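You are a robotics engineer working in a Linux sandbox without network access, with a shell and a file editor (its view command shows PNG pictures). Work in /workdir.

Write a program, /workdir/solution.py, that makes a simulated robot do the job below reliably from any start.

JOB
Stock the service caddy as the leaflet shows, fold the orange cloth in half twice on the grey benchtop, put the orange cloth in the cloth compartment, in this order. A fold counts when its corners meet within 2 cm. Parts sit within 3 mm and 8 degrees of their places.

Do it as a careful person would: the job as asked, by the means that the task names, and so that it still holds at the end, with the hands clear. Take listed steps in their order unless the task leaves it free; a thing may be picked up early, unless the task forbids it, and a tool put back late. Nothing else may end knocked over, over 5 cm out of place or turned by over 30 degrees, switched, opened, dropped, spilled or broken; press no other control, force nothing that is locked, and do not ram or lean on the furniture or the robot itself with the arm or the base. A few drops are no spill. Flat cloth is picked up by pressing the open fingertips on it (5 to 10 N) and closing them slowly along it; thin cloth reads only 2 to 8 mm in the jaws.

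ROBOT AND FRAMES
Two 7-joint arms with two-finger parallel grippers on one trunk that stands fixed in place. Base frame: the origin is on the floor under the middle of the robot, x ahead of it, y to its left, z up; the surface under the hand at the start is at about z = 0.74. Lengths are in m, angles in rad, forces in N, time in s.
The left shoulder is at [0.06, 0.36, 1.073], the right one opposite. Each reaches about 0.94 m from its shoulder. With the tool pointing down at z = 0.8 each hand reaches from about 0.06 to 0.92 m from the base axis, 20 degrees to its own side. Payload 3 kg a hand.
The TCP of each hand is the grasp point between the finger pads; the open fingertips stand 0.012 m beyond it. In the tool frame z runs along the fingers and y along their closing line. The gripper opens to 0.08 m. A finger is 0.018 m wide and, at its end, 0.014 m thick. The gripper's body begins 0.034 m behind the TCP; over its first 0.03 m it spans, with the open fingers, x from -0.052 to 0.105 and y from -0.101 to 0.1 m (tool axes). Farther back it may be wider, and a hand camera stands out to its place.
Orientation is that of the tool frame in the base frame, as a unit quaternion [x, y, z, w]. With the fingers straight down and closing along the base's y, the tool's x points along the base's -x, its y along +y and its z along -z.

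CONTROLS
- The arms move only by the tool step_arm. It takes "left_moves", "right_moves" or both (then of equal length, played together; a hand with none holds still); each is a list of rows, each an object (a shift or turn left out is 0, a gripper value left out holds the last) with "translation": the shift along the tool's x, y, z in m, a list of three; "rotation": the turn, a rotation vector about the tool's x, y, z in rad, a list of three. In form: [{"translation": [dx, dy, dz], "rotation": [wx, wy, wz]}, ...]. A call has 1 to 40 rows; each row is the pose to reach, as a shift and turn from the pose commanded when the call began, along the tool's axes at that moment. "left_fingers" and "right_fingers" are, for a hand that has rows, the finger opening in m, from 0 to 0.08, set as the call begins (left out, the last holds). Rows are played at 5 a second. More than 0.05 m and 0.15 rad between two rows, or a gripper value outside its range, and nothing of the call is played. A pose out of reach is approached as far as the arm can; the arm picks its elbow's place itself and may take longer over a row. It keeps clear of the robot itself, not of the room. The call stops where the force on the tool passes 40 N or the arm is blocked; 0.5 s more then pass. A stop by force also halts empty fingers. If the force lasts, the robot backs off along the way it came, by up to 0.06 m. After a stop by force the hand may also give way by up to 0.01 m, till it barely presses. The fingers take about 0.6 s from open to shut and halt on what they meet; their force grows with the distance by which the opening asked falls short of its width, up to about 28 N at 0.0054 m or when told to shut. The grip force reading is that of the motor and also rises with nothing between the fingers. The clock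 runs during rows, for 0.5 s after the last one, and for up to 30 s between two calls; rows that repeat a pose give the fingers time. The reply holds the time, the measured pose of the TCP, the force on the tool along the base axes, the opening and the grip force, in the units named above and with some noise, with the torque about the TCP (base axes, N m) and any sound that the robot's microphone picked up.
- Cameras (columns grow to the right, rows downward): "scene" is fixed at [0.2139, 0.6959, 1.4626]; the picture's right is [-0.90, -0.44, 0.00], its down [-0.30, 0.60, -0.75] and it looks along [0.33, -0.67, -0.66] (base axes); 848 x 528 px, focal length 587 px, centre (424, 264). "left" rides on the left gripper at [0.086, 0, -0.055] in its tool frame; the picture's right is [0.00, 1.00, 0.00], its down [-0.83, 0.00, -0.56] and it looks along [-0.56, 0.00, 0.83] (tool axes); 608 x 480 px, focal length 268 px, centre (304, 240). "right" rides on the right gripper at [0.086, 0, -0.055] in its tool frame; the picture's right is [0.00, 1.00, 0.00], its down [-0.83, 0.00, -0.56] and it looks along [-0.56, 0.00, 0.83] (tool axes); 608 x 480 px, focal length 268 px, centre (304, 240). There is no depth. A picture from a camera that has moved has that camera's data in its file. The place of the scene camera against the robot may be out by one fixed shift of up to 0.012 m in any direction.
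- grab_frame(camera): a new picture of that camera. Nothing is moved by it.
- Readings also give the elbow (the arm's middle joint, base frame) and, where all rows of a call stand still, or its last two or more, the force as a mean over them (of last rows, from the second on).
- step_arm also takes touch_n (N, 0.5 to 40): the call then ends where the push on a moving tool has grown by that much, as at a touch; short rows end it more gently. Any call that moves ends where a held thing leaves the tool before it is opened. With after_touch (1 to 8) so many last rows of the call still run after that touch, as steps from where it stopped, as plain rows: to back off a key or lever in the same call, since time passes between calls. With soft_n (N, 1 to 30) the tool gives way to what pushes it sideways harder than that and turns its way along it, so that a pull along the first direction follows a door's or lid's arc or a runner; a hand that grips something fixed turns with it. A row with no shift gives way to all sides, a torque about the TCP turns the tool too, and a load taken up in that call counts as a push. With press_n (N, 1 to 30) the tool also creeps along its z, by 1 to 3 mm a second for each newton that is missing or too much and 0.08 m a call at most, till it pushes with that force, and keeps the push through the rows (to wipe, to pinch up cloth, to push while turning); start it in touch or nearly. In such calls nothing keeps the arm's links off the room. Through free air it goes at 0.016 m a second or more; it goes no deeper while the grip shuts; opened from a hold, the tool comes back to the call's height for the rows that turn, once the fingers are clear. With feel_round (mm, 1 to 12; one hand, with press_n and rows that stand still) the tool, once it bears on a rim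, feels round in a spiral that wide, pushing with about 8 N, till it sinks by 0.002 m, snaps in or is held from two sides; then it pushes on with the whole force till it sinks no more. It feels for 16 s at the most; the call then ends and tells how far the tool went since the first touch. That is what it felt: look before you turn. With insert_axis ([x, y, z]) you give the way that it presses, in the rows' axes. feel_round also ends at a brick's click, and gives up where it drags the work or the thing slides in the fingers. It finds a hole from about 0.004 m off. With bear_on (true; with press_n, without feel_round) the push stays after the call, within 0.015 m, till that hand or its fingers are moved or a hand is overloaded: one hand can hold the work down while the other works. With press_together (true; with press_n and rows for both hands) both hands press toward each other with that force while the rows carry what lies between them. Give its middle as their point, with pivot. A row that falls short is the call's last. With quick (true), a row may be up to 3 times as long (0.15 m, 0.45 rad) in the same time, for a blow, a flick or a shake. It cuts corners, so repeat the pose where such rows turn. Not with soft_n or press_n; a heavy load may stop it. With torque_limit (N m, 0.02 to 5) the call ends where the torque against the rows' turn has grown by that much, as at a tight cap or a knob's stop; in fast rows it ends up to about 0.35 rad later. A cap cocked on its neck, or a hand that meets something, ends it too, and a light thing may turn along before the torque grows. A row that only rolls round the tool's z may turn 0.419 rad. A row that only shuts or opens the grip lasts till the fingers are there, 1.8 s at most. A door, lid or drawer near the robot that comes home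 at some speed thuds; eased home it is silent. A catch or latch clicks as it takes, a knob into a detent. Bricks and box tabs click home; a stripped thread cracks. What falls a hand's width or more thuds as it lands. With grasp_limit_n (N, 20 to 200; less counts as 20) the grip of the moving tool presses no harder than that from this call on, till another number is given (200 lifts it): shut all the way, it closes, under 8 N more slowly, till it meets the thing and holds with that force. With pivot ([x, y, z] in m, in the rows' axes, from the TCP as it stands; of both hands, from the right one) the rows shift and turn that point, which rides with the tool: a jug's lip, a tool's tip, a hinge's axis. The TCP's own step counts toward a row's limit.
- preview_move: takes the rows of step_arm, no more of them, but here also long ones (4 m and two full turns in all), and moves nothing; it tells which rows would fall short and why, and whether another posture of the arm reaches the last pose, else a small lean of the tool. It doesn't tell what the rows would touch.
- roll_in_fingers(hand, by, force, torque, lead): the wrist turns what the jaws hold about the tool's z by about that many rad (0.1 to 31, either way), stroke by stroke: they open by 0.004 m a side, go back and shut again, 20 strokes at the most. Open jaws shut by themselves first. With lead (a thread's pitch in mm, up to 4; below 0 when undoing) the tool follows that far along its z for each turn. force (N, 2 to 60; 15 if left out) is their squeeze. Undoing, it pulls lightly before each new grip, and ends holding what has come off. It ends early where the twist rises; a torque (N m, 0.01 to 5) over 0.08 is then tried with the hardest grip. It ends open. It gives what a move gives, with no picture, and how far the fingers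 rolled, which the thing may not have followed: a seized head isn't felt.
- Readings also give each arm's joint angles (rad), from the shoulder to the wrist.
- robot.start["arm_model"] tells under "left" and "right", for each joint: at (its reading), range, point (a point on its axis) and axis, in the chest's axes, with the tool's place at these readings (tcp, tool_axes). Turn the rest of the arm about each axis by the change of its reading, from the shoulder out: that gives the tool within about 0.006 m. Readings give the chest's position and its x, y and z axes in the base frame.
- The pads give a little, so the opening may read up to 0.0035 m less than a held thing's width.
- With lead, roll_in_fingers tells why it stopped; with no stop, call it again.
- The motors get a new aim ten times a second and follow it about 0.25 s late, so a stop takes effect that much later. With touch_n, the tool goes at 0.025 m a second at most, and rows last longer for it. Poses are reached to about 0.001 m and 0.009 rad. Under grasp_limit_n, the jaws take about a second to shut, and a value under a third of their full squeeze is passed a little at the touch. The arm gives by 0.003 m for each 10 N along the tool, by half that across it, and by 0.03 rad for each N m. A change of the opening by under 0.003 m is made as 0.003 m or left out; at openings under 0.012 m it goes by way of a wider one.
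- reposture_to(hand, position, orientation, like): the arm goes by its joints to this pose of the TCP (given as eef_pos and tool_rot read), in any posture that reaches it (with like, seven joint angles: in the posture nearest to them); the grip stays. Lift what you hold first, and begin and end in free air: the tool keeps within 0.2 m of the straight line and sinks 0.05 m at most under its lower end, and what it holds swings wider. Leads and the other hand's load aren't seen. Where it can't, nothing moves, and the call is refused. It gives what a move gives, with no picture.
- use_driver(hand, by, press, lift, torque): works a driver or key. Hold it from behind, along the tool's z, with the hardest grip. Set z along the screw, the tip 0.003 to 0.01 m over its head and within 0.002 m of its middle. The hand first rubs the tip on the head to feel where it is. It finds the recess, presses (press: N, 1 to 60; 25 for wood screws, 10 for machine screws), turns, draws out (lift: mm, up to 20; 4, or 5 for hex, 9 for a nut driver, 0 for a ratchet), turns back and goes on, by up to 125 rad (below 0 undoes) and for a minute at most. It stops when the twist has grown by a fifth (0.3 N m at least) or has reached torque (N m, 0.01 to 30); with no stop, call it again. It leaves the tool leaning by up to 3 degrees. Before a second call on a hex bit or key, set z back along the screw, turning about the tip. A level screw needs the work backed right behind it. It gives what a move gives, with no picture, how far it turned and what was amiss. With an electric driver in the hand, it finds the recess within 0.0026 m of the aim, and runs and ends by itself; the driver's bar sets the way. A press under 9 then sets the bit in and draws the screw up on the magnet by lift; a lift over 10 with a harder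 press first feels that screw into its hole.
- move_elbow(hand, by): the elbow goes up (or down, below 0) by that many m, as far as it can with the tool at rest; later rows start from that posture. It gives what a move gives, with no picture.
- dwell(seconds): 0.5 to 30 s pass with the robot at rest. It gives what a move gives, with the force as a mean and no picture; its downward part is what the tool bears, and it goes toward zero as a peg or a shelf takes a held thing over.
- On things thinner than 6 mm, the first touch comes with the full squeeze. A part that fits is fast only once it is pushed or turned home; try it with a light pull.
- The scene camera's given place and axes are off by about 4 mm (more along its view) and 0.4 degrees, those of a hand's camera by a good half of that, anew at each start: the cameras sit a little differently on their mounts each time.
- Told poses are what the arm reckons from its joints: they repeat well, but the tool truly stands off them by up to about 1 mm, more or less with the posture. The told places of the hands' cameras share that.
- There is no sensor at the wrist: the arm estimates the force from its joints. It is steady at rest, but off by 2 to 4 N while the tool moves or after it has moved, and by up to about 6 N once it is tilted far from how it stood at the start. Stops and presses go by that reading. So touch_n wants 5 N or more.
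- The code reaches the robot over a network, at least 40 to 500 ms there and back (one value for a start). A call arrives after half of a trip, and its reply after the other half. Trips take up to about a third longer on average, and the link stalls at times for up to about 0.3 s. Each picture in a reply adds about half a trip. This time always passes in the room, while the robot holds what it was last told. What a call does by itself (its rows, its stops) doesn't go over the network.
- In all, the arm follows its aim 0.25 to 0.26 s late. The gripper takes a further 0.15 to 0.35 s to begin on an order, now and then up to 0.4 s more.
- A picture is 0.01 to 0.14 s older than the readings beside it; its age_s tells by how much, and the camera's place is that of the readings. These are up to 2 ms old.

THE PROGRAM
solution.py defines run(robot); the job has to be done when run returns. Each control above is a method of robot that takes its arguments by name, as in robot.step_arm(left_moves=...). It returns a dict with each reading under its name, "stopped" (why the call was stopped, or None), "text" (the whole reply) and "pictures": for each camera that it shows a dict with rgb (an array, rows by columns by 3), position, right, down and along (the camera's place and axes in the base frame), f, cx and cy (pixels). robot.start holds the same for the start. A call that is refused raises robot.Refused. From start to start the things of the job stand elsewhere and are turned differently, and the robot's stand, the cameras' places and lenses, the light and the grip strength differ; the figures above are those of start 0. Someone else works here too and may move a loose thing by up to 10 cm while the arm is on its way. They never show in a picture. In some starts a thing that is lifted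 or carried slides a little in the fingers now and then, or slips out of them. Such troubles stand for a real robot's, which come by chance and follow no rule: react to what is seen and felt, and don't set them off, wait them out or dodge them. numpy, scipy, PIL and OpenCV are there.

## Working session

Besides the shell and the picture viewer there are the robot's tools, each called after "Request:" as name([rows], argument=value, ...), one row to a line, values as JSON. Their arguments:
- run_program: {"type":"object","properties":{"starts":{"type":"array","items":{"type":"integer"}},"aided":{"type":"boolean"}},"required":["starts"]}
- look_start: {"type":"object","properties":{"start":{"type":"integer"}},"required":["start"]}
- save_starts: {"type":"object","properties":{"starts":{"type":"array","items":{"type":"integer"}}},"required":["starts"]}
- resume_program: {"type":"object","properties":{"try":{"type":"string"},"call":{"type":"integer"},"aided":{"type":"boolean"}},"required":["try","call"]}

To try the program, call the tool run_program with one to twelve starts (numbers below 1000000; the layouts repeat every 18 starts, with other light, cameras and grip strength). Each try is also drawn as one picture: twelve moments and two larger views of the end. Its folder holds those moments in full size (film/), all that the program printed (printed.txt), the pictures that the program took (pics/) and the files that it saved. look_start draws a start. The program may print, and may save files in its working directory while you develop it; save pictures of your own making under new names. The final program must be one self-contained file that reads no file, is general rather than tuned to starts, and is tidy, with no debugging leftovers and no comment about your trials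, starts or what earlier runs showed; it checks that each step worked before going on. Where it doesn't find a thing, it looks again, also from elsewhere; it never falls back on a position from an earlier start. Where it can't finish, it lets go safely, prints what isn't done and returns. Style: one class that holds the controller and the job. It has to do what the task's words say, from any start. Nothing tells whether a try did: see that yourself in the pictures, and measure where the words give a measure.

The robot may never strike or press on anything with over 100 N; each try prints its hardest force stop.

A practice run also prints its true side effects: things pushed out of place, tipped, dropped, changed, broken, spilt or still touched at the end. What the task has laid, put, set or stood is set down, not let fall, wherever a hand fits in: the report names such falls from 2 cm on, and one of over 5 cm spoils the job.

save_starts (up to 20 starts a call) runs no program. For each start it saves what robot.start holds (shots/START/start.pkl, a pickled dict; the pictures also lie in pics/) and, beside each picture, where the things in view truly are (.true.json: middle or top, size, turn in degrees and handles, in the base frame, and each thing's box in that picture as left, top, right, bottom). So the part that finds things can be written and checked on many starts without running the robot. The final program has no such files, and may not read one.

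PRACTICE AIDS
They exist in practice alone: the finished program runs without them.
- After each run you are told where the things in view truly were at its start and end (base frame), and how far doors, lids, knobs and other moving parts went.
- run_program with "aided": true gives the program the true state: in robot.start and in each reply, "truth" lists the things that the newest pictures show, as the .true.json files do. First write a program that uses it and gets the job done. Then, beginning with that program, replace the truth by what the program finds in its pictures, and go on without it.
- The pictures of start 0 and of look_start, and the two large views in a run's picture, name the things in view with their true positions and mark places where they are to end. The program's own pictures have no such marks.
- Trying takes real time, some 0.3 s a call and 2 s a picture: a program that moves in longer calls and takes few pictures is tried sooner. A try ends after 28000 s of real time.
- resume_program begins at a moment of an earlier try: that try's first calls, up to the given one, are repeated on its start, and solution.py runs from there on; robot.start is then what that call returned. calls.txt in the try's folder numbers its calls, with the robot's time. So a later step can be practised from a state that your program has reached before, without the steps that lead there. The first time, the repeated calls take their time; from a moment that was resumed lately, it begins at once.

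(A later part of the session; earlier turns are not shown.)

Request:
run_program(starts=[43,44,45,46,47,48,49,50,51,52,53,56], aided=true)

```text
start 43: the program ran to its end; ended at 1501 s after 637 calls; force stops 4, the hardest at 40 N; side effects: none; picture: runs/061_start43/film.png
truly, at the start (base frame, m): white cleaner bottle middle [0.544, 0.141, 0.776], turned 91.0 degrees; black battery pack middle [0.34, 0.174, 0.769], turned 34.0 degrees; green screw tube middle [0.463, 0.168, 0.769], turned 12.0 degrees; brown oil bottle middle [0.491, 0.241, 0.77], turned 160.0 degrees; yellow grease pot middle [0.566, 0.256, 0.76], turned 63.0 degrees; purple fuse box middle [0.63, 0.268, 0.76], turned 173.0 degrees; blue servo tester middle [0.597, 0.03, 0.767], turned 50.0 degrees; red horn box middle [0.483, 0.051, 0.761], turned 25.0 degrees; orange cloth middle [0.487, -0.084, 0.757], its own corners [[0.58, -0.037, 0.741], [0.505, -0.125, 0.741], [0.444, -0.105, 0.77], [0.529, 0.005, 0.741]], 23% lying open; grey benchtop top [0.592, -0.075, 0.74], turned -90.0 degrees; cloth compartment top [0.446, -0.353, 0.744], turned -90.0 degrees; service caddy middle [0.505, -0.353, 0.752], turned -90.0 degrees; service caddy leaflet middle [0.742, -0.017, 0.873], turned -89.0 degrees; door lever middle [0.922, 0.561, 1.021], turned to -0.0 degrees (shut 0.0, open 40.0)
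truly, at the end (base frame, m): white cleaner bottle middle [0.633, -0.284, 0.78], turned 153.0 degrees; black battery pack middle [0.633, -0.33, 0.773], turned 90.0 degrees; green screw tube middle [0.633, -0.378, 0.773], turned 71.0 degrees; brown oil bottle middle [0.633, -0.425, 0.774], turned -142.0 degrees; yellow grease pot middle [0.571, -0.283, 0.764], turned 77.0 degrees; purple fuse box middle [0.57, -0.331, 0.764], turned -90.0 degrees; blue servo tester middle [0.571, -0.378, 0.771], turned 90.0 degrees; red horn box middle [0.571, -0.425, 0.765], turned 90.0 degrees; orange cloth middle [0.441, 0.225, 0.742], its own corners [[0.378, 0.363, 0.719], [0.368, 0.087, 0.741], [0.366, 0.084, 0.746], [0.383, 0.364, 0.725]], 48% lying open; grey benchtop top [0.592, -0.075, 0.74], turned -90.0 degrees; cloth compartment top [0.445, -0.354, 0.744], turned -90.0 degrees; service caddy leaflet middle [0.742, -0.017, 0.873], turned -89.0 degrees
truly, parts that move: door lever turns from 0 (shut) to 40 (open) degrees: -0 at the start, -0 to -0 on the way, -0 at the end
EXC TimeoutError('cap')

start 44: the program ran to its end; ended at 701 s after 222 calls; force stops 0; side effects: none; picture: runs/061_start44/film.png
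truly, at the start (base frame, m): white cleaner bottle middle [0.349, 0.187, 0.776], turned -163.0 degrees; black battery pack middle [0.477, 0.224, 0.769], turned 84.0 degrees; green screw tube middle [0.716, 0.253, 0.769], turned -35.0 degrees; brown oil bottle middle [0.488, 0.121, 0.77], turned 13.0 degrees; yellow grease pot middle [0.616, 0.216, 0.76], turned 4.0 degrees; purple fuse box middle [0.385, -0.053, 0.76], turned 64.0 degrees; blue servo tester middle [0.406, 0.164, 0.767], turned 138.0 degrees; red horn box middle [0.404, 0.086, 0.761], turned 24.0 degrees; orange cloth middle [0.437, -0.129, 0.756], its own corners [[0.524, -0.053, 0.742], [0.505, -0.136, 0.741], [0.381, -0.175, 0.741], [0.327, -0.089, 0.741]], 29% lying open; grey benchtop top [0.593, -0.125, 0.74], turned -90.0 degrees; cloth compartment top [0.446, -0.403, 0.744], turned -90.0 degrees; service caddy middle [0.505, -0.403, 0.752], turned -90.0 degrees; service caddy leaflet middle [0.722, -0.073, 0.873], turned -91.0 degrees
truly, at the end (base frame, m): white cleaner bottle middle [0.634, -0.332, 0.78], turned -96.0 degrees; black battery pack middle [0.588, -0.169, 0.748], turned -155.0 degrees; green screw tube middle [0.716, 0.253, 0.769], turned -35.0 degrees; brown oil bottle middle [0.488, 0.121, 0.77], turned 13.0 degrees; yellow grease pot middle [0.616, 0.216, 0.76], turned 4.0 degrees; purple fuse box middle [0.385, -0.053, 0.76], turned 64.0 degrees; blue servo tester middle [0.406, 0.164, 0.767], turned 138.0 degrees; red horn box middle [0.404, 0.086, 0.761], turned 24.0 degrees; orange cloth middle [0.523, 0.015, 0.759], its own corners [[0.538, -0.06, 0.754], [0.513, -0.043, 0.741], [0.561, 0.0, 0.741], [0.536, -0.012, 0.771]], 18% lying open; grey benchtop top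 [0.593, -0.125, 0.74], turned -90.0 degrees; service caddy leaflet middle [0.722, -0.073, 0.873], turned -91.0 degrees; service caddy middle [0.505, -0.403, 0.752], turned -90.0 degrees
EXC RuntimeError('the black battery pack could not be stocked')

start 45: the program ran to its end; ended at 1503 s after 624 calls; force stops 8, the hardest at 40 N; side effects: none; picture: runs/061_start45/film.png
truly, at the start (base frame, m): white cleaner bottle middle [0.611, 0.02, 0.776], turned -142.0 degrees; black battery pack middle [0.64, 0.179, 0.769], turned 154.0 degrees; green screw tube middle [0.432, -0.033, 0.769], turned 119.0 degrees; brown oil bottle middle [0.414, 0.152, 0.77], turned -61.0 degrees; yellow grease pot middle [0.458, 0.079, 0.76], turned 15.0 degrees; purple fuse box middle [0.526, 0.234, 0.76], turned 18.0 degrees; blue servo tester middle [0.529, 0.036, 0.767], turned -172.0 degrees; red horn box middle [0.87, 0.243, 0.761], turned 116.0 degrees; orange cloth middle [0.471, -0.148, 0.756], its own corners [[0.539, -0.084, 0.741], [0.495, -0.191, 0.741], [0.434, -0.198, 0.774], [0.505, -0.083, 0.743]], 23% lying open; grey benchtop top [0.643, -0.125, 0.74], turned -90.0 degrees; cloth compartment top [0.496, -0.403, 0.744], turned -90.0 degrees; service caddy middle [0.555, -0.403, 0.752], turned -90.0 degrees
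truly, at the end (base frame, m): white cleaner bottle middle [0.683, -0.333, 0.78], turned -73.0 degrees; black battery pack middle [0.684, -0.38, 0.773], turned -91.0 degrees; green screw tube middle [0.684, -0.427, 0.773], turned 139.0 degrees; brown oil bottle middle [0.684, -0.474, 0.774], turned -9.0 degrees; yellow grease pot middle [0.622, -0.332, 0.764], turned 32.0 degrees; purple fuse box middle [0.621, -0.38, 0.764], turned 90.0 degrees; blue servo tester middle [0.622, -0.427, 0.771], turned -90.0 degrees; red horn box middle [0.622, -0.474, 0.765], turned 90.0 degrees; orange cloth middle [0.574, -0.002, 0.747], its own corners [[0.641, 0.138, 0.751], [0.528, 0.045, 0.744], [0.392, -0.098, 0.744], [0.666, -0.117, 0.762]], 51% lying open; grey benchtop top [0.643, -0.125, 0.74], turned -90.0 degrees; cloth compartment top [0.496, -0.403, 0.744], turned -90.0 degrees; service caddy middle [0.556, -0.403, 0.752], turned -90.0 degrees; teal t-shirt middle [0.555, -0.771, 0.779], its own corners (two of the hem, then the upper outer ends) [[0.551, -0.851, 0.746], [0.533, -0.776, 0.745], [0.654, -0.754, 0.745], [0.482, -0.832, 0.747]], the middle of its top edge [0.608, -0.679, 0.746], 17% lying open; service caddy leaflet middle [0.836, -0.016, 0.873], turned -90.0 degrees; white basket middle [0.565, -0.78, 0.78], turned 0.0 degrees
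truly, parts that move: door lever turns from 0 (shut) to 40 (open) degrees: -0 at the start, -0 to -0 on the way, -0 at the end
EXC TimeoutError('cap')

start 46: the program ran to its end; ended at 1502 s after 568 calls; force stops 1, the hardest at 40 N; side effects: none; picture: runs/061_start46/film.png
truly, at the start (base frame, m): white cleaner bottle middle [0.418, 0.068, 0.776], turned -58.0 degrees; black battery pack middle [0.577, 0.17, 0.769], turned -145.0 degrees; green screw tube middle [0.313, 0.154, 0.769], turned -126.0 degrees; brown oil bottle middle [0.678, 0.137, 0.77], turned 38.0 degrees; yellow grease pot middle [0.59, 0.093, 0.76], turned -32.0 degrees; purple fuse box middle [0.56, -0.02, 0.76], turned -122.0 degrees; blue servo tester middle [0.338, -0.058, 0.767], turned 152.0 degrees; red horn box middle [0.49, 0.117, 0.761], turned 26.0 degrees; orange cloth middle [0.378, -0.168, 0.762], its own corners [[0.452, -0.082, 0.741], [0.427, -0.194, 0.741], [0.329, -0.185, 0.743], [0.379, -0.097, 0.751]], 21% lying open; grey benchtop top [0.542, -0.175, 0.74], turned -90.0 degrees; cloth compartment top [0.396, -0.453, 0.744], turned -90.0 degrees; service caddy middle [0.455, -0.453, 0.752], turned -90.0 degrees; service caddy leaflet middle [0.736, -0.138, 0.873], turned -89.0 degrees
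truly, at the end (base frame, m): white cleaner bottle middle [0.583, -0.382, 0.78], turned 3.0 degrees; black battery pack middle [0.584, -0.43, 0.773], turned -90.0 degrees; green screw tube middle [0.584, -0.476, 0.773], turned -75.0 degrees; brown oil bottle middle [0.583, -0.523, 0.774], turned 95.0 degrees; yellow grease pot middle [0.522, -0.382, 0.764], turned 19.0 degrees; blue servo tester middle [0.521, -0.476, 0.771], turned -90.0 degrees; red horn box middle [0.521, -0.523, 0.765], turned 91.0 degrees; orange cloth middle [0.458, -0.152, 0.749], its own corners [[0.407, -0.274, 0.763], [0.411, -0.277, 0.753], [0.369, -0.027, 0.751], [0.429, -0.063, 0.756]], 34% lying open; grey benchtop top [0.542, -0.175, 0.74], turned -90.0 degrees; service caddy middle [0.455, -0.453, 0.752], turned -90.0 degrees; service caddy leaflet middle [0.736, -0.138, 0.873], turned -89.0 degrees
truly, parts that move: door lever turns from 0 (shut) to 40 (open) degrees: -0 at the start, -0 to -0 on the way, -0 at the end
EXC TimeoutError('cap')

start 47: the program ran to its end; ended at 1500 s after 556 calls; force stops 3, the hardest at 40 N; side effects: none; picture: runs/061_start47/film.png
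truly, at the start (base frame, m): white cleaner bottle middle [0.336, 0.195, 0.776], turned -133.0 degrees; black battery pack middle [0.467, 0.154, 0.769], turned -7.0 degrees; green screw tube middle [0.438, 0.024, 0.769], turned 7.0 degrees; brown oil bottle middle [0.311, -0.088, 0.77], turned -82.0 degrees; yellow grease pot middle [0.307, 0.105, 0.76], turned 24.0 degrees; purple fuse box middle [0.32, 0.011, 0.76], turned 21.0 degrees; blue servo tester middle [0.574, 0.022, 0.767], turned -24.0 degrees; red horn box middle [0.484, -0.008, 0.761], turned -6.0 degrees; orange cloth middle [0.446, -0.164, 0.759], its own corners [[0.549, -0.145, 0.741], [0.473, -0.221, 0.741], [0.388, -0.185, 0.771], [0.467, -0.096, 0.759]], 23% lying open; grey benchtop top [0.543, -0.175, 0.74], turned -90.0 degrees; cloth compartment top [0.396, -0.453, 0.744], turned -90.0 degrees; service caddy leaflet middle [0.736, -0.067, 0.873], turned -90.0 degrees; service caddy middle [0.455, -0.453, 0.752], turned -90.0 degrees
truly, at the end (base frame, m): white cleaner bottle middle [0.584, -0.383, 0.78], turned -81.0 degrees; black battery pack middle [0.584, -0.43, 0.773], turned 90.0 degrees; green screw tube middle [0.583, -0.477, 0.773], turned 85.0 degrees; brown oil bottle middle [0.583, -0.524, 0.774], turned -20.0 degrees; yellow grease pot middle [0.521, -0.383, 0.764], turned 32.0 degrees; purple fuse box middle [0.522, -0.43, 0.764], turned 90.0 degrees; blue servo tester middle [0.521, -0.478, 0.771], turned 90.0 degrees; red horn box middle [0.521, -0.524, 0.765], turned 90.0 degrees; orange cloth middle [0.443, 0.028, 0.752], its own corners [[0.417, 0.17, 0.777], [0.406, -0.049, 0.751], [0.443, -0.123, 0.744], [0.52, 0.017, 0.744]], 29% lying open; grey benchtop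 top [0.543, -0.175, 0.74], turned -90.0 degrees; cloth compartment top [0.396, -0.453, 0.744], turned -90.0 degrees; service caddy leaflet middle [0.736, -0.067, 0.873], turned -90.0 degrees; service caddy middle [0.455, -0.453, 0.752], turned -90.0 degrees
truly, parts that move: door lever turns from 0 (shut) to 40 (open) degrees: -0 at the start, -0 to -0 on the way, -0 at the end
EXC TimeoutError('cap')

start 48: the program ran to its end; ended at 1508 s after 505 calls; force stops 2, the hardest at 40 N; side effects: wiper is still touched; picture: runs/061_start48/film.png
truly, at the start (base frame, m): white cleaner bottle middle [0.38, 0.059, 0.776], turned 60.0 degrees; black battery pack middle [0.579, 0.038, 0.769], turned 19.0 degrees; green screw tube middle [0.327, 0.048, 0.769], turned 25.0 degrees; brown oil bottle middle [0.337, -0.136, 0.77], turned -127.0 degrees; yellow grease pot middle [0.705, 0.097, 0.76], turned -39.0 degrees; purple fuse box middle [0.455, 0.07, 0.76], turned 64.0 degrees; blue servo tester middle [0.364, -0.023, 0.767], turned -97.0 degrees; red horn box middle [0.589, 0.171, 0.761], turned -106.0 degrees; orange cloth middle [0.467, -0.157, 0.76], its own corners [[0.568, -0.165, 0.742], [0.515, -0.214, 0.741], [0.387, -0.186, 0.741], [0.484, -0.073, 0.741]], 24% lying open; grey benchtop top [0.543, -0.225, 0.74], turned -90.0 degrees; cloth compartment top [0.396, -0.503, 0.744], turned -90.0 degrees; service caddy middle [0.455, -0.503, 0.752], turned -90.0 degrees; service caddy leaflet middle [0.736, -0.19, 0.873], turned -91.0 degrees
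truly, at the end (base frame, m): green screw tube middle [0.584, -0.529, 0.773], turned 81.0 degrees; brown oil bottle middle [0.584, -0.575, 0.774], turned -59.0 degrees; orange cloth middle [0.455, -0.052, 0.744], its own corners [[0.546, -0.173, 0.77], [0.359, -0.197, 0.752], [0.297, 0.079, 0.744], [0.534, 0.086, 0.755]], 77% lying open; grey benchtop top [0.543, -0.225, 0.74], turned -90.0 degrees; service caddy leaflet middle [0.736, -0.19, 0.873], turned -91.0 degrees; service caddy middle [0.455, -0.504, 0.752], turned -90.0 degrees
truly, parts that move: door lever turns from 0 (shut) to 40 (open) degrees: -0 at the start, -0 to -0 on the way, -0 at the end
EXC TimeoutError('cap')

start 49: the program ran to its end; ended at 1500 s after 607 calls; force stops 0; side effects: none; picture: runs/061_start49/film.png
truly, at the start (base frame, m): white cleaner bottle middle [0.524, 0.124, 0.776], turned 32.0 degrees; black battery pack middle [0.442, 0.254, 0.769], turned -33.0 degrees; green screw tube middle [0.736, 0.278, 0.769], turned -114.0 degrees; brown oil bottle middle [0.641, 0.257, 0.77], turned -160.0 degrees; yellow grease pot middle [0.655, 0.166, 0.76], turned -95.0 degrees; purple fuse box middle [0.478, 0.174, 0.76], turned -76.0 degrees; blue servo tester middle [0.686, 0.095, 0.767], turned -151.0 degrees; red horn box middle [0.459, 0.068, 0.761], turned 132.0 degrees; orange cloth middle [0.525, -0.131, 0.755], its own corners [[0.613, -0.072, 0.742], [0.577, -0.158, 0.741], [0.498, -0.189, 0.741], [0.435, -0.054, 0.741]], 32% lying open; grey benchtop top [0.693, -0.075, 0.74], turned -90.0 degrees; cloth compartment top [0.546, -0.353, 0.744], turned -90.0 degrees; service caddy middle [0.605, -0.353, 0.752], turned -90.0 degrees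; service caddy leaflet middle [0.883, 0.003, 0.873], turned -89.0 degrees
truly, at the end (base frame, m): white cleaner bottle middle [0.733, -0.281, 0.78], turned 95.0 degrees; brown oil bottle middle [0.733, -0.423, 0.774], turned -106.0 degrees; yellow grease pot middle [0.671, -0.281, 0.764], turned -83.0 degrees; purple fuse box middle [0.671, -0.328, 0.764], turned -90.0 degrees; red horn box middle [0.671, -0.423, 0.765], turned -89.0 degrees; orange cloth middle [0.537, 0.222, 0.742], its own corners [[0.47, 0.077, 0.75], [0.471, 0.363, 0.734], [0.469, 0.37, 0.729], [0.47, 0.076, 0.741]], 49% lying open; grey benchtop top [0.693, -0.075, 0.74], turned -90.0 degrees; cloth compartment top [0.546, -0.352, 0.744], turned -90.0 degrees; service caddy middle [0.605, -0.352, 0.752], turned -90.0 degrees; teal t-shirt middle [0.605, -0.721, 0.779], its own corners (two of the hem, then the upper outer ends) [[0.601, -0.801, 0.746], [0.583, -0.726, 0.745], [0.704, -0.704, 0.745], [0.532, -0.782, 0.747]], the middle of its top edge [0.658, -0.629, 0.746], 17% lying open; white basket middle [0.615, -0.73, 0.78], turned 0.0 degrees
EXC TimeoutError('cap')

start 50: the program ran to its end; ended at 1500 s after 603 calls; force stops 4, the hardest at 40 N; side effects: wiper is still touched; picture: runs/061_start50/film.png
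truly, at the start (base frame, m): white cleaner bottle middle [0.476, 0.104, 0.776], turned -54.0 degrees; black battery pack middle [0.368, 0.134, 0.769], turned -161.0 degrees; green screw tube middle [0.488, 0.059, 0.769], turned -1.0 degrees; brown oil bottle middle [0.299, 0.126, 0.77], turned -2.0 degrees; yellow grease pot middle [0.381, -0.027, 0.76], turned -87.0 degrees; purple fuse box middle [0.32, -0.047, 0.76], turned 45.0 degrees; blue servo tester middle [0.569, 0.179, 0.767], turned 94.0 degrees; red horn box middle [0.561, 0.111, 0.761], turned -123.0 degrees; orange cloth middle [0.359, -0.193, 0.758], its own corners [[0.442, -0.164, 0.742], [0.387, -0.232, 0.741], [0.307, -0.224, 0.753], [0.371, -0.137, 0.741]], 21% lying open; grey benchtop top [0.543, -0.175, 0.74], turned -90.0 degrees; cloth compartment top [0.396, -0.453, 0.744], turned -90.0 degrees; service caddy leaflet middle [0.697, -0.092, 0.873], turned -88.0 degrees; service caddy middle [0.455, -0.453, 0.752], turned -90.0 degrees; door lever middle [0.872, 0.462, 1.021], turned to -0.0 degrees (shut 0.0, open 40.0)
truly, at the end (base frame, m): white cleaner bottle middle [0.584, -0.383, 0.78], turned -37.0 degrees; black battery pack middle [0.585, -0.429, 0.773], turned -90.0 degrees; green screw tube middle [0.585, -0.477, 0.773], turned 63.0 degrees; brown oil bottle middle [0.585, -0.524, 0.774], turned 50.0 degrees; orange cloth middle [0.442, -0.002, 0.743], its own corners [[0.303, -0.142, 0.742], [0.512, -0.12, 0.742], [0.473, 0.133, 0.747], [0.329, 0.141, 0.741]], 77% lying open; grey benchtop top [0.543, -0.175, 0.74], turned -90.0 degrees; service caddy leaflet middle [0.697, -0.092, 0.873], turned -88.0 degrees; service caddy middle [0.456, -0.453, 0.752], turned -90.0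 degrees
truly, parts that move: door lever turns from 0 (shut) to 40 (open) degrees: -0 at the start, -0 to -0 on the way, -0 at the end
EXC TimeoutError('cap')

start 51: the program ran to its end; ended at 1501 s after 629 calls; force stops 7, the hardest at 40 N; side effects: wiper is still touched; picture: runs/061_start51/film.png
truly, at the start (base frame, m): white cleaner bottle middle [0.314, 0.111, 0.776], turned 168.0 degrees; black battery pack middle [0.349, 0.032, 0.769], turned 47.0 degrees; green screw tube middle [0.527, 0.232, 0.769], turned -10.0 degrees; brown oil bottle middle [0.449, 0.154, 0.77], turned 178.0 degrees; yellow grease pot middle [0.591, 0.276, 0.76], turned -130.0 degrees; purple fuse box middle [0.684, 0.246, 0.76], turned -55.0 degrees; blue servo tester middle [0.475, 0.284, 0.767], turned -95.0 degrees; red horn box middle [0.519, 0.112, 0.761], turned -47.0 degrees; orange cloth middle [0.504, -0.032, 0.754], its own corners [[0.571, 0.043, 0.741], [0.529, -0.07, 0.741], [0.458, -0.056, 0.778], [0.561, 0.014, 0.742]], 24% lying open; grey benchtop top [0.542, -0.075, 0.74], turned -90.0 degrees; cloth compartment top [0.396, -0.353, 0.744], turned -90.0 degrees; service caddy leaflet middle [0.722, -0.013, 0.873], turned -91.0 degrees; service caddy middle [0.455, -0.353, 0.752], turned -90.0 degrees
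truly, at the end (base frame, m): white cleaner bottle middle [0.583, -0.281, 0.78], turned -139.0 degrees; black battery pack middle [0.583, -0.328, 0.773], turned 90.0 degrees; green screw tube middle [0.583, -0.375, 0.773], turned 49.0 degrees; brown oil bottle middle [0.584, -0.422, 0.774], turned -124.0 degrees; yellow grease pot middle [0.52, -0.282, 0.764], turned -140.0 degrees; purple fuse box middle [0.521, -0.328, 0.764], turned 90.0 degrees; blue servo tester middle [0.522, -0.376, 0.771], turned -89.0 degrees; red horn box middle [0.522, -0.422, 0.765], turned 90.0 degrees; orange cloth middle [0.457, 0.003, 0.753], its own corners [[0.419, 0.023, 0.741], [0.452, 0.151, 0.741], [0.404, 0.001, 0.741], [0.414, -0.135, 0.783]], 39% lying open; grey benchtop top [0.542, -0.075, 0.74], turned -90.0 degrees; cloth compartment top [0.396, -0.352, 0.744], turned -90.0 degrees; service caddy middle [0.455, -0.352, 0.752], turned -90.0 degrees; service caddy leaflet middle [0.722, -0.013, 0.873], turned -91.0 degrees; teal t-shirt middle [0.455, -0.721, 0.779], its own corners (two of the hem, then the upper outer ends) [[0.45, -0.802, 0.746], [0.432, -0.726, 0.745], [0.553, -0.705, 0.745], [0.382, -0.782, 0.747]], the middle of its top edge [0.508, -0.629, 0.746], 17% lying open; white basket middle [0.465, -0.73, 0.78], turned 0.0 degrees
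EXC TimeoutError('cap')

start 52: the program ran to its end; ended at 1500 s after 590 calls; force stops 0; side effects: wiper is still touched; picture: runs/061_start52/film.png
truly, at the start (base frame, m): white cleaner bottle middle [0.777, 0.244, 0.776], turned 81.0 degrees; black battery pack middle [0.719, 0.026, 0.769], turned 141.0 degrees; green screw tube middle [0.602, 0.112, 0.769], turned -13.0 degrees; brown oil bottle middle [0.569, 0.244, 0.77], turned 129.0 degrees; yellow grease pot middle [0.889, 0.235, 0.76], turned -57.0 degrees; purple fuse box middle [0.487, 0.254, 0.76], turned 45.0 degrees; blue servo tester middle [0.482, 0.171, 0.767], turned 153.0 degrees; red horn box middle [0.571, 0.183, 0.761], turned 55.0 degrees; orange cloth middle [0.578, -0.038, 0.757], its own corners [[0.685, -0.031, 0.743], [0.628, -0.085, 0.741], [0.532, -0.069, 0.741], [0.58, 0.05, 0.743]], 26% lying open; grey benchtop top [0.693, -0.075, 0.74], turned -90.0 degrees; cloth compartment top [0.546, -0.353, 0.744], turned -90.0 degrees; service caddy middle [0.605, -0.353, 0.752], turned -90.0 degrees; service caddy leaflet middle [0.857, -0.018, 0.873], turned -88.0 degrees
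truly, at the end (base frame, m): white cleaner bottle middle [0.733, -0.281, 0.78], turned 132.0 degrees; black battery pack middle [0.734, -0.329, 0.773], turned -90.0 degrees; green screw tube middle [0.733, -0.376, 0.773], turned 53.0 degrees; brown oil bottle middle [0.734, -0.423, 0.774], turned -146.0 degrees; yellow grease pot middle [0.671, -0.282, 0.764], turned -109.0 degrees; purple fuse box middle [0.671, -0.329, 0.764], turned 90.0 degrees; blue servo tester middle [0.671, -0.376, 0.771], turned -89.0 degrees; red horn box middle [0.672, -0.424, 0.765], turned 90.0 degrees; orange cloth middle [0.585, 0.021, 0.744], its own corners [[0.643, -0.018, 0.749], [0.531, -0.062, 0.741], [0.439, 0.144, 0.74], [0.627, 0.143, 0.746]], 57% lying open; grey benchtop top [0.693, -0.075, 0.74], turned -90.0 degrees; service caddy middle [0.605, -0.353, 0.752], turned -90.0 degrees; service caddy leaflet middle [0.857, -0.018, 0.873], turned -88.0 degrees
truly, parts that move: door lever turns from 0 (shut) to 40 (open) degrees: -0 at the start, -0 to -0 on the way, -0 at the end
EXC TimeoutError('cap')

start 53: the program ran to its end; ended at 1501 s after 615 calls; force stops 6, the hardest at 40 N; side effects: none; picture: runs/061_start53/film.png
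truly, at the start (base frame, m): white cleaner bottle middle [0.703, 0.238, 0.776], turned -40.0 degrees; black battery pack middle [0.556, 0.091, 0.769], turned 62.0 degrees; green screw tube middle [0.508, 0.196, 0.769], turned 67.0 degrees; brown oil bottle middle [0.56, 0.314, 0.77], turned 122.0 degrees; yellow grease pot middle [0.766, 0.261, 0.76], turned -78.0 degrees; purple fuse box middle [0.531, 0.146, 0.76], turned -118.0 degrees; blue servo tester middle [0.714, 0.047, 0.767], turned -60.0 degrees; red horn box middle [0.694, 0.126, 0.761], turned 161.0 degrees; orange cloth middle [0.509, -0.018, 0.755], its own corners [[0.628, -0.036, 0.741], [0.552, -0.079, 0.741], [0.472, -0.027, 0.741], [0.493, 0.09, 0.749]], 31% lying open; grey benchtop top [0.692, -0.075, 0.74], turned -90.0 degrees; cloth compartment top [0.546, -0.353, 0.744], turned -90.0 degrees; service caddy middle [0.605, -0.353, 0.752], turned -90.0 degrees; service caddy leaflet middle [0.881, -0.025, 0.873], turned -90.0 degrees
truly, at the end (base frame, m): white cleaner bottle middle [0.733, -0.284, 0.78], turned 13.0 degrees; black battery pack middle [0.733, -0.33, 0.773], turned 90.0 degrees; green screw tube middle [0.732, -0.377, 0.773], turned 81.0 degrees; brown oil bottle middle [0.732, -0.425, 0.774], turned 171.0 degrees; yellow grease pot middle [0.671, -0.284, 0.764], turned -72.0 degrees; purple fuse box middle [0.67, -0.33, 0.764], turned -90.0 degrees; blue servo tester middle [0.671, -0.377, 0.771], turned 90.0 degrees; red horn box middle [0.67, -0.425, 0.765], turned -90.0 degrees; orange cloth middle [0.691, 0.021, 0.747], its own corners [[0.706, -0.192, 0.744], [0.618, 0.024, 0.742], [0.681, 0.226, 0.743], [0.62, 0.044, 0.741]], 35% lying open; grey benchtop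 top [0.692, -0.075, 0.74], turned -90.0 degrees; cloth compartment top [0.545, -0.353, 0.744], turned -90.0 degrees; service caddy leaflet middle [0.881, -0.025, 0.873], turned -90.0 degrees; service caddy middle [0.605, -0.354, 0.752], turned -90.0 degrees
EXC TimeoutError('cap')

start 56: the program ran to its end; ended at 1502 s after 548 calls; force stops 6, the hardest at 40 N; side effects: wiper is still touched; picture: runs/061_start56/film.png
truly, at the start (base frame, m): white cleaner bottle middle [0.696, 0.245, 0.776], turned 138.0 degrees; black battery pack middle [0.511, 0.242, 0.769], turned 169.0 degrees; green screw tube middle [0.355, 0.042, 0.769], turned -119.0 degrees; brown oil bottle middle [0.385, 0.148, 0.77], turned 63.0 degrees; yellow grease pot middle [0.623, 0.245, 0.76], turned 83.0 degrees; purple fuse box middle [0.318, 0.204, 0.76], turned 102.0 degrees; blue servo tester middle [0.418, 0.062, 0.767], turned 125.0 degrees; red horn box middle [0.446, 0.188, 0.761], turned 44.0 degrees; orange cloth middle [0.41, -0.131, 0.758], its own corners [[0.507, -0.075, 0.741], [0.454, -0.155, 0.741], [0.361, -0.137, 0.765], [0.436, -0.07, 0.761]], 23% lying open; grey benchtop top [0.543, -0.125, 0.74], turned -90.0 degrees; cloth compartment top [0.396, -0.403, 0.744], turned -90.0 degrees; service caddy leaflet middle [0.652, -0.067, 0.873], turned -91.0 degrees; service caddy middle [0.455, -0.403, 0.752], turned -90.0 degrees
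truly, at the end (base frame, m): white cleaner bottle middle [0.583, -0.332, 0.78], turned -146.0 degrees; black battery pack middle [0.583, -0.38, 0.773], turned -90.0 degrees; green screw tube middle [0.583, -0.426, 0.773], turned -61.0 degrees; brown oil bottle middle [0.583, -0.473, 0.774], turned 119.0 degrees; yellow grease pot middle [0.52, -0.333, 0.764], turned 13.0 degrees; purple fuse box middle [0.521, -0.38, 0.764], turned 90.0 degrees; blue servo tester middle [0.521, -0.426, 0.771], turned -90.0 degrees; red horn box middle [0.522, -0.474, 0.765], turned 90.0 degrees; orange cloth middle [0.434, -0.002, 0.746], its own corners [[0.324, -0.157, 0.747], [0.335, 0.106, 0.751], [0.457, 0.12, 0.748], [0.46, -0.057, 0.753]], 55% lying open; grey benchtop top [0.543, -0.125, 0.74], turned -90.0 degrees; cloth compartment top [0.396, -0.403, 0.744], turned -90.0 degrees; service caddy leaflet middle [0.652, -0.067, 0.873], turned -91.0 degrees; service caddy middle [0.455, -0.403, 0.752], turned -90.0 degrees
truly, parts that move: door lever turns from 0 (shut) to 40 (open) degrees: -0 at the start, -0 to -0 on the way, -0 at the end
EXC TimeoutError('cap')
```

```bash
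cd /workdir; python3 dev/cs.py '061_*' | sed 's/#s[0-9]* //g; s/|[0-9]*:/|/g; s/#w[0-9.]* //g; s/#jut [0-9]* //g; s/#j[0-9-]* L[0-9]* //g; s/ c[0-9,]*//g; s/, /,/g; s/ |/|/g'
```

```text
43: t269|.23 T|.35 P|.4 P nohang nolay_out KEEP|.41 P|.77 H w10!|.76 P SLIP nolay_out KEEP|.38 P|.29 P w23! w7|.27 T w366!|.38 P|.31 P w0|.67 P|.26 T w221!|.32 P w0|.59 P w0|.74 H w7|.75 P|.36 T|.35 P w92|.62 Hv w0 w0 nopinch|.55 P|.69 H|.76 P w0|.62 H|.72 P w83|.72 H w0|.7 H|.78 M|.49 #F1 [[1,-3,7],[-1,-2,4]] none Hv T1500
44: RuntimeError: the black battery packould not be stocked 
45: t349|.23 T|.3 P w97|.28 P w151!|.73 H nohang nolay_out KEEP|.31 P|.34 P SLIP nohang nolay_out KEEP|.28 P w22!|.34 P w27! w0 w92|.34 T|.36 P w27!|.33 P|.69 P|.82 M|.49 #F1 [[2,10,9],[-2,10,3]] e0,2,-0,-8 l4,3,4,2 #q [0.0,0.1,0.4,0.6,0.9]|.26 #F2 [[-3,7,3],[4,2,6],[19,30,33]] d36/48 e4,0,-2,-15 l2,3,3,1 #q [0.3,0.0,0.2,1.3,0.3,2.4] T|.26 P|.41 P|.79 Hv|.75 P|.78 Hv|.78 T|.33 P w354!|.35 P w24! SLIP nolay_out KEEP|.34 P|.29 P|.39 T w81!|.4 P|.3 P w27!|.51 T T1502
46: t280|.21 T|.31 P w100|.45 P SLIP nohang nolay_out SHORT SHORT SHORT SHORT KEEP|.41 P|.86 M|.51 #F1 [[-13,-29,14],[27,-35,0]] none P w5 SLIP|.36 P|.27 T|.27 P|.33 P|.47 T|.46 P|.77 P|.68 P SLIP nolay_out KEEP|.37 P|.47 P|.67 P nolay_out KEEP|.29 P|.32 P w359!|.78 H|.93 M|.51 #F1 [[7,-4,0],[-2,10,6]] e-0,-1,0,-15 l2,4,3,2 #q [0.0,0.1,0.3,0.6,0.6]|.27 #F2 [[0,5,3],[3,13,8],[-1,2,11]] d13/16 e5,-1,-1,5 l3,2,0,2 #q [0.5,0.1,0.1,0.4,0.0,0.6] nohand_over nostow KEEP|.26 P|.24 P w105|.46 T|.34 P T1502
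47: t268|.23 T|.35 P w328!|.49 P nohang nolay_out KEEP|.32 P|.33 P|.76 H|.83 M|.51 #F1 [[-1,-6,3],[-3,-3,4]] e-1,-3,-1,-12 l1,3,5,4 #q [0.1,0.1,0.5,0.7,0.7]|.25 #F2 [[1,-4,5],[-6,7,5],[-5,5,6]] d13/13 e0,3,5,1 l2,1,10,3 #q [0.0,0.2,0.4,0.1,1.0,0.3] #q [0.6,0.4,0.1,0.2,0.8,0.3] #STOWED + [[-8,-5,7],[0,-1,9],[3,2,10]] d13/13 e7,4,-1,2 l3,8,2,3 out -13|.27 T|.35 P|.44 P|.84 H w0|.85 M|.5 #F1 [[-2,-6,5],[39,9,0]] e2,-8,-0,-7 l0,5,4,9 #q [0.2,0.0,0.5,0.4,2.5] H nohang nolay_out KEEP|.34 P|.32 P w152!|.86 H|.82 Hv|.85 M|.49 #F1 [[-1,-4,9],[-9,-11,8]] e-0,-9,0,-4 l5,6,8,5 #q [0.0,0.1,0.9,0.5,1.1] Hv w8 STOP w9|.41 P|.27 T|.28 P|.52 P|.41 T T1500
48: t349|.24 T|.36 P|.47 P|.78 H nohang nolay_out KEEP|.34 P w70|.26 P|.33 T w259!|.3 P|.3 P w46|.54 P|.25 T|.34 P|.33 P w371!|.58 P w73|.72 H|.79 P w3|.52 T|.27 P|.61 P w7|.56 H nohang nolay_out KEEP|.4 P|.51 P T1507
49: t447|.32 T|.3 P|.45 P|.79 H w0|.79 H|.76 M|.5 #F1 [[-2,6,3],[3,-2,0]] e-1,-6,-0,-12 l4,7,6,1 #q [0.2,0.0,0.6,0.5,0.6]|.24 #F2 [[3,0,0],[-1,-1,6],[0,8,11]] d9/14 e2,-9,1,-17 l3,3,2,2 #q [0.2,0.8,0.1,1.5,0.2,0.3] T|.3 P|.51 P|.72 H nohang nolay_out KEEP|.53 P w4|.84 H|.78 Hv nohang nolay_out KEEP|.37 P|.27 P|.24 T|.32 P nohang nolay_out KEEP|.39 P|.71 Hv w0 w0 nopinch|.62 H|.74 Hv|.93 Hv|.85 M|.49 #F1 [[2,-7,5],[0,1,9]] e1,-8,-5,-6 l1,5,1,6 #q [0.1,0.7,0.1,0.1,0.8] T1500
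50: t312|.21 T nohang|.21 T w0|.31 P|.24 P w0|.69 H w301!|.81 H w22! w6|.82 Hv w203!|.79 M|.5 #F1 [[1,-3,5],[-5,-8,4]] e-1,-18,0,-13 l2,5,4,5 #q [0.2,0.0,0.5,0.5,0.6]|.27 #F2 [[-5,-6,3],[-5,-3,4],[-5,-3,5]] d8/8 e4,-3,-1,0 l2,3,7,3 #q [0.3,0.3,0.1,0.0,0.7,0.2] #q [0.8,1.3,0.1,0.2,1.1,0.4] #STOWED - [[13,2,1],[10,6,2],[16,14,4]] d21/22 e8,14,-1,2 l3,11,3,1 out -16|.28 T|.34 P|.43 P|.43 T|.41 P|.4 P SLIP nolay_out KEEP|.38 P|.29 P|.3 T|.3 P|.28 P w189!|.62 P|.26 T|.35 P|.4 P|.77 H|.78 H|.8 M T1500
51: t310|.24 T|.26 P w90|.38 P|.73 H|.81 M|.5 #F1 [[1,-3,7],[-4,-4,7]] e-2,1,-1,-4 l1,4,2,4 #q [0.3,0.1,0.3,0.0,0.5]|.24 #F2 [[-4,-2,4],[0,9,14],[-1,7,16]] d12/17 e5,-14,-3,-17 l4,4,1,2 #q [0.4,1.3,0.3,1.6,0.1,0.3] T|.41 P SLIP nolay_out KEEP|.52 P|.8 H w0|.85 M|.49 #F1 [[1,-5,3],[-4,3,0]] e0,-0,-3,-3 l3,8,1,4 #q [0.0,0.4,0.1,0.4,0.7]|.26 #F2 [[-2,1,0],[6,8,15],[4,4,17]] d11/18 e6,-3,-3,-3 l3,2,2,3 #q [0.6,0.3,0.3,0.3,0.2,0.3] #q [0.3,0.2,0.3,0.0,0.3,0.2] #STOWED + [[-4,-1,0],[1,-5,7],[5,-3,18]] d9/20 e4,2,-3,0 l3,3,2,1 out -8|.26 T|.35 P w0 w63 w63|.42 P w0 w0 w165!|.62 H w24! nohang nolay_out KEEP|.31 P w27!|.32 P|.29 T|.32 P w27! STOP|.31 P|.3 T|.47 P|.72 H STOP w0|.75 P|.81 P w300! SLIP nolay_out KEEP T1500
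52: t358|.26 T|.35 P|.48 P|.7 H|.75 P|.49 T|.51 P|.4 P|.7 P|.74 P SLIP|.33 T w80|.42 P|.48 P w0|.73 Hv|.76 P w0 w0 nopinch|.71 P|.46 P w87|.46 T|.37 P|.64 P w0|.63 H w5|.81 H w0|.76 M|.49 #F1 [[-1,-8,6],[-11,-9,8]] none H nohang nolay_out KEEP|.37 P|.51 P w80|.62 P T1500
53: t336|.31 T|.33 P w25!|.47 P|.35 T|.37 P w25!|.53 P|.69 H|.72 H|.71 H w0|.71 T|.41 P|.26 P w104 w0 w76|.45 T|.29 P w50|.34 P|.5 T|.28 P|.57 P w0|.75 Hv|.27 T|.41 P SLIP nolay_out KEEP|.23 P w98 w358!|.63 P|.79 H w50|.77 P|.31 T w182!|.34 P w22!|.31 P w22! T1500
56: t342|.23 T|.39 P|.31 P SLIP nohang nolay_out KEEP|.23 P|.24 P|.26 T|.38 P|.42 P w72|.24 T|.29 P w96|.28 P w0|.32 T w154!|.31 P|.31 P|.42 T|.37 P|.25 P w26!|.22 T|.28 P w238!|.25 P w342!|.31 T|.4 P|.31 P|.27 T w23!|.31 P|.29 P w35! T1501
```

```bash
cd /workdir/dev; cat sheet.py; cat rounds.py | head -40; python3 sheet.py 7 220 061_start56
```

```text
"""sheet.py cols width run[:lo-hi] ...: cloth pictures with the holds that followed"""
import sys; sys.path.insert(0,'/workdir/dev')
from full import *
ims=[]; cols=int(sys.argv[1]); W=int(sys.argv[2])
for a in sys.argv[3:]:
    r,*o=a.split(':'); lo,hi=map(int,o[0].split('-')) if o else (0,9999)
    for d in sorted(glob.glob('/workdir/runs/'+r)):
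        _,job,_=load(sorted(glob.glob(d+'/views/*.pkl'))[-1]); low,high=job.free_top(); n=None; ev={}
        for l in open(d+'/log.txt'):
            w=l.split()
            if w[2:3]==['TRUE']: n=int(w[0]); ev[n]=['',[],w[-2]]
            elif n and w[2:3]==['PLAN']: ev[n][0]=re.search(r'kind=(\w)',l).group(1).upper(); ev[n][1]=[tuple(map(float,m)) for m in re.findall(r'\(\[(\S+), (\S+)\], (\S+?)\)',l.split('holds=')[1])]
            elif n and len(w)>2 and w[2].startswith('#s'): ev[n][0]+=w[2][2:]
            elif n and ('held thing left' in l or w[2:3]==['keep_hold'] and w[4]!='None'): ev[n][0]+='!'
        for n,(t,holds,op) in ev.items():
            ps=[p for p in glob.glob(f'{d}/cloth/*{n:04d}.png')]
            if not ps or not lo<=n<=hi: continue
            im=cv2.imread(ps[0]); ny=min(420,len(np.arange(high[1]+.05,low[1]-.05,-.0016))); nx=len(np.arange(low[0]+.44,low[0]-.06,-.0016))
            px=lambda p:(int((high[1]+.05-p[1])/.0016*400/ny),int((low[0]+.44-p[0])/.0016*300/nx))
            for x,y,yaw in holds:
                c=np.array([-np.sin(yaw),np.cos(yaw)])*.02; cv2.line(im,px(np.r_[x,y]-c),px(np.r_[x,y]+c),(0,0,255),3)
            im=cv2.resize(im[25:285],(W,W*260//400),interpolation=cv2.INTER_AREA); cv2.putText(im,f"{d.split('start')[-1]} c{n} {op} {t}",(2,11),0,.42,(0,0,0),3); cv2.putText(im,f"{d.split('start')[-1]} c{n} {op} {t}",(2,11),0,.42,(0,255,255),1); ims.append(im)
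        ims+=[ims[0]*0]*(-len(ims)%cols)
grid(ims,cols,'/tmp/a.png')
"""all opening rounds with truth"""
import sys; sys.path.insert(0,'/workdir/dev')
from full import *
def rounds(globs):
    out=[]
    for d in sorted(sum([glob.glob('/workdir/runs/'+g) for g in globs],[])):
        if not os.path.exists(d+'/log.txt'): continue
        ev=[]
        for l in open(d+'/log.txt'):
            w=l.split()
            if w[2:3]==['TRUE'] and os.path.exists(f'{d}/cloth/{int(w[0]):04d}.pkl'):
                ring,T=pickle.load(open(f'{d}/cloth/{int(w[0]):04d}.pkl','rb')); ev.append(Bag(run=d.split('/')[-1],n=int(w[0]),ring=ring,oc=np.array(T['own_corners']),op=T['lies_open'],kind=None,holds=[],s=None,slip=False,w=[],next=None,prev=ev[-1] if ev else None))
                if len(ev)>1: ev[-2].next=ev[-1]
            elif not ev or len(w)<3: continue
            elif w[2]=='PLAN' and 'holds=' in l: ev[-1].kind=re.search(r'kind=(\w+)',l).group(1); ev[-1].holds=np.array([tuple(map(float,m)) for m in re.findall(r'\(\[(\S+), (\S+)\], (\S+?)\)',l.split('holds=')[1])]); ev[-1].hands=l.split('hands=')[-1]
            elif re.match(r'#s\d',w[2]): ev[-1].s=int(w[2][2:])
            elif 'held thing left' in l or w[2]=='keep_hold' and w[4]!='None' or w[2]=='pinch' and '-> False' in l: ev[-1].slip=True
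            elif "press_n" in l and "fingers': 0.0}" in l: ev[-1].w.append(1e3*float(re.search(r' w(\S+)',l).group(1)))
        out+=ev
    return out
def cls(e):
    D=cdist(e.holds[:,:2],e.oc[:,:2]); near=[np.flatnonzero(d<.045) for d in D]; k=D.argmin(1)
    if len(e.holds)==1: return 'c%d'%len(near[0])
    if any(len(x)==0 for x in near): return 'noncorner%d'%sum(len(x)==0 for x in near)
    return ('adj' if (k[0]-k[1])%2 else 'diag')+('2' if any(len(x)>1 for x in near) else '')
if __name__=='__main__':
    import collections
    R=rounds(sys.argv[1:]); print(len(R)); C=collections.defaultdict(list)
    for e in R:
        if e.kind in('pair','hem') and e.next is not None and e.next.ring is not None:
            C[e.kind,cls(e)].append('!' if e.slip else ('W' if near_hem(e.next.ring).whole else '')+'%.0f'%(100*e.next.op))
    for k,v in sorted(C.items()): print(k,len(v),'whole',sum('W' in x for x in v),' '.join(v))
```

View /tmp/a.png

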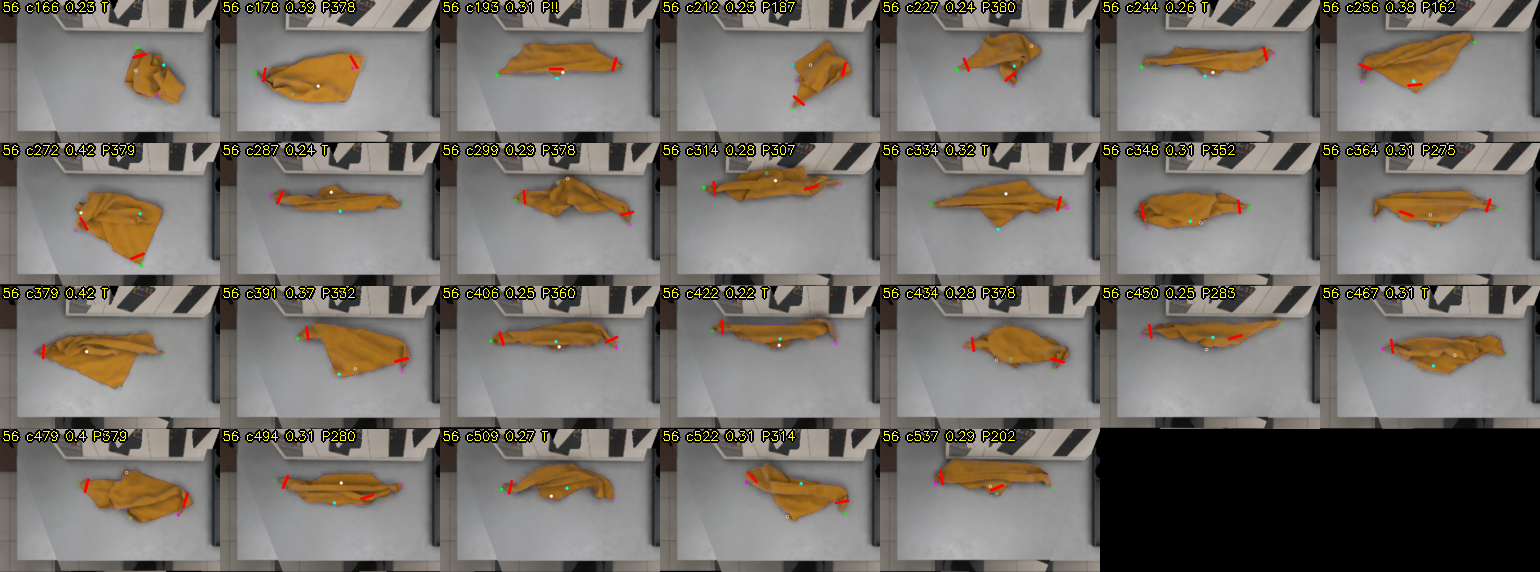

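```bash
cd /workdir/dev; python3 rounds.py '061_*' | cut -c1-420; cat ba.py
```

```text
297
('hem', 'adj') 45 whole 24 76 75 ! 76 72 W70 W78 ! 75 78 W93 W83 W85 W82 W85 ! 79 ! W79 W76 ! W78 ! ! W74 W93 W85 W81 W82 W79 W78 W80 W81 W85 ! 75 75 76 W81 W76 W72 W71 71 27 77
('hem', 'diag2') 1 whole 0 !
('hem', 'noncorner1') 2 whole 0 ! 41
('pair', 'adj') 59 whole 26 ! W77 ! 67 26 59 W74 36 W69 W62 W72 W73 W82 W79 W78 51 ! 77 68 ! 67 ! W78 ! W84 41 W78 54 58 W72 52 61 W56 W79 W84 ! W69 ! 62 26 W73 ! W62 W72 81 W70 74 ! W73 ! 46 W63 62 35 W69 57 W75 W79 31
('pair', 'adj2') 24 whole 5 27 ! 69 ! 39 W86 46 W76 W86 26 51 27 30 W77 38 W80 32 30 70 51 50 ! 63 !
('pair', 'diag') 41 whole 1 40 29 31 28 34 33 35 29 30 32 49 33 44 32 47 33 30 25 33 45 W72 24 24 40 29 28 40 29 31 40 46 47 26 34 31 31 28 25 22 25 29
('pair', 'diag2') 9 whole 0 41 ! 27 52 51 43 42 26 24
('pair', 'noncorner1') 23 whole 2 W62 34 34 45 27 47 47 24 W71 48 49 48 64 53 45 24 42 32 31 42 31 31 27
('pair', 'noncorner2') 2 whole 0 33 43
from rounds import *
_j={}
def tile(e,W,holds=True,text=''):
    d='/workdir/runs/'+e.run
    if d not in _j: _j[d]=load(sorted(glob.glob(d+'/views/*.pkl'))[-1])[1].free_top()
    low,high=_j[d]; im=cv2.imread(glob.glob(f'{d}/cloth/*{e.n:04d}.png')[0]); ny=min(420,len(np.arange(high[1]+.05,low[1]-.05,-.0016))); nx=len(np.arange(low[0]+.44,low[0]-.06,-.0016))
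    px=lambda p:(int((high[1]+.05-p[1])/.0016*400/ny),int((low[0]+.44-p[0])/.0016*300/nx))
    for x,y,yaw in e.holds if holds else []:
        c=np.array([-np.sin(yaw),np.cos(yaw)])*.02; cv2.line(im,px(np.r_[x,y]-c),px(np.r_[x,y]+c),(0,0,255),2)
    for i,p in enumerate(e.oc): cv2.circle(im,px(p),5,[(0,255,0),(255,255,0),(255,0,255),(255,255,255)][i],-1)
    x=int(np.clip(px(e.ring.mean(0))[0]-140,0,120)); im=cv2.resize(im[25:285,x:x+280],(W,W*260//280),interpolation=cv2.INTER_AREA)
    for c,t in (((0,0,0),3),((0,255,255),1)): cv2.putText(im,text,(2,11),0,.4,c,t)
    return im
def pairs_sheet(es,cols,W): grid([np.hstack([tile(e,W,True,f"{e.run[1:3]}/{e.run.split('start')[1]} c{e.n}"),tile(e.next,W,False,f"s{e.s} "+','.join('%.1f'%x for x in e.w[-2:])),np.zeros((W*260//280,6,3),np.uint8)]) for e in es],cols,'/tmp/a.png')
```

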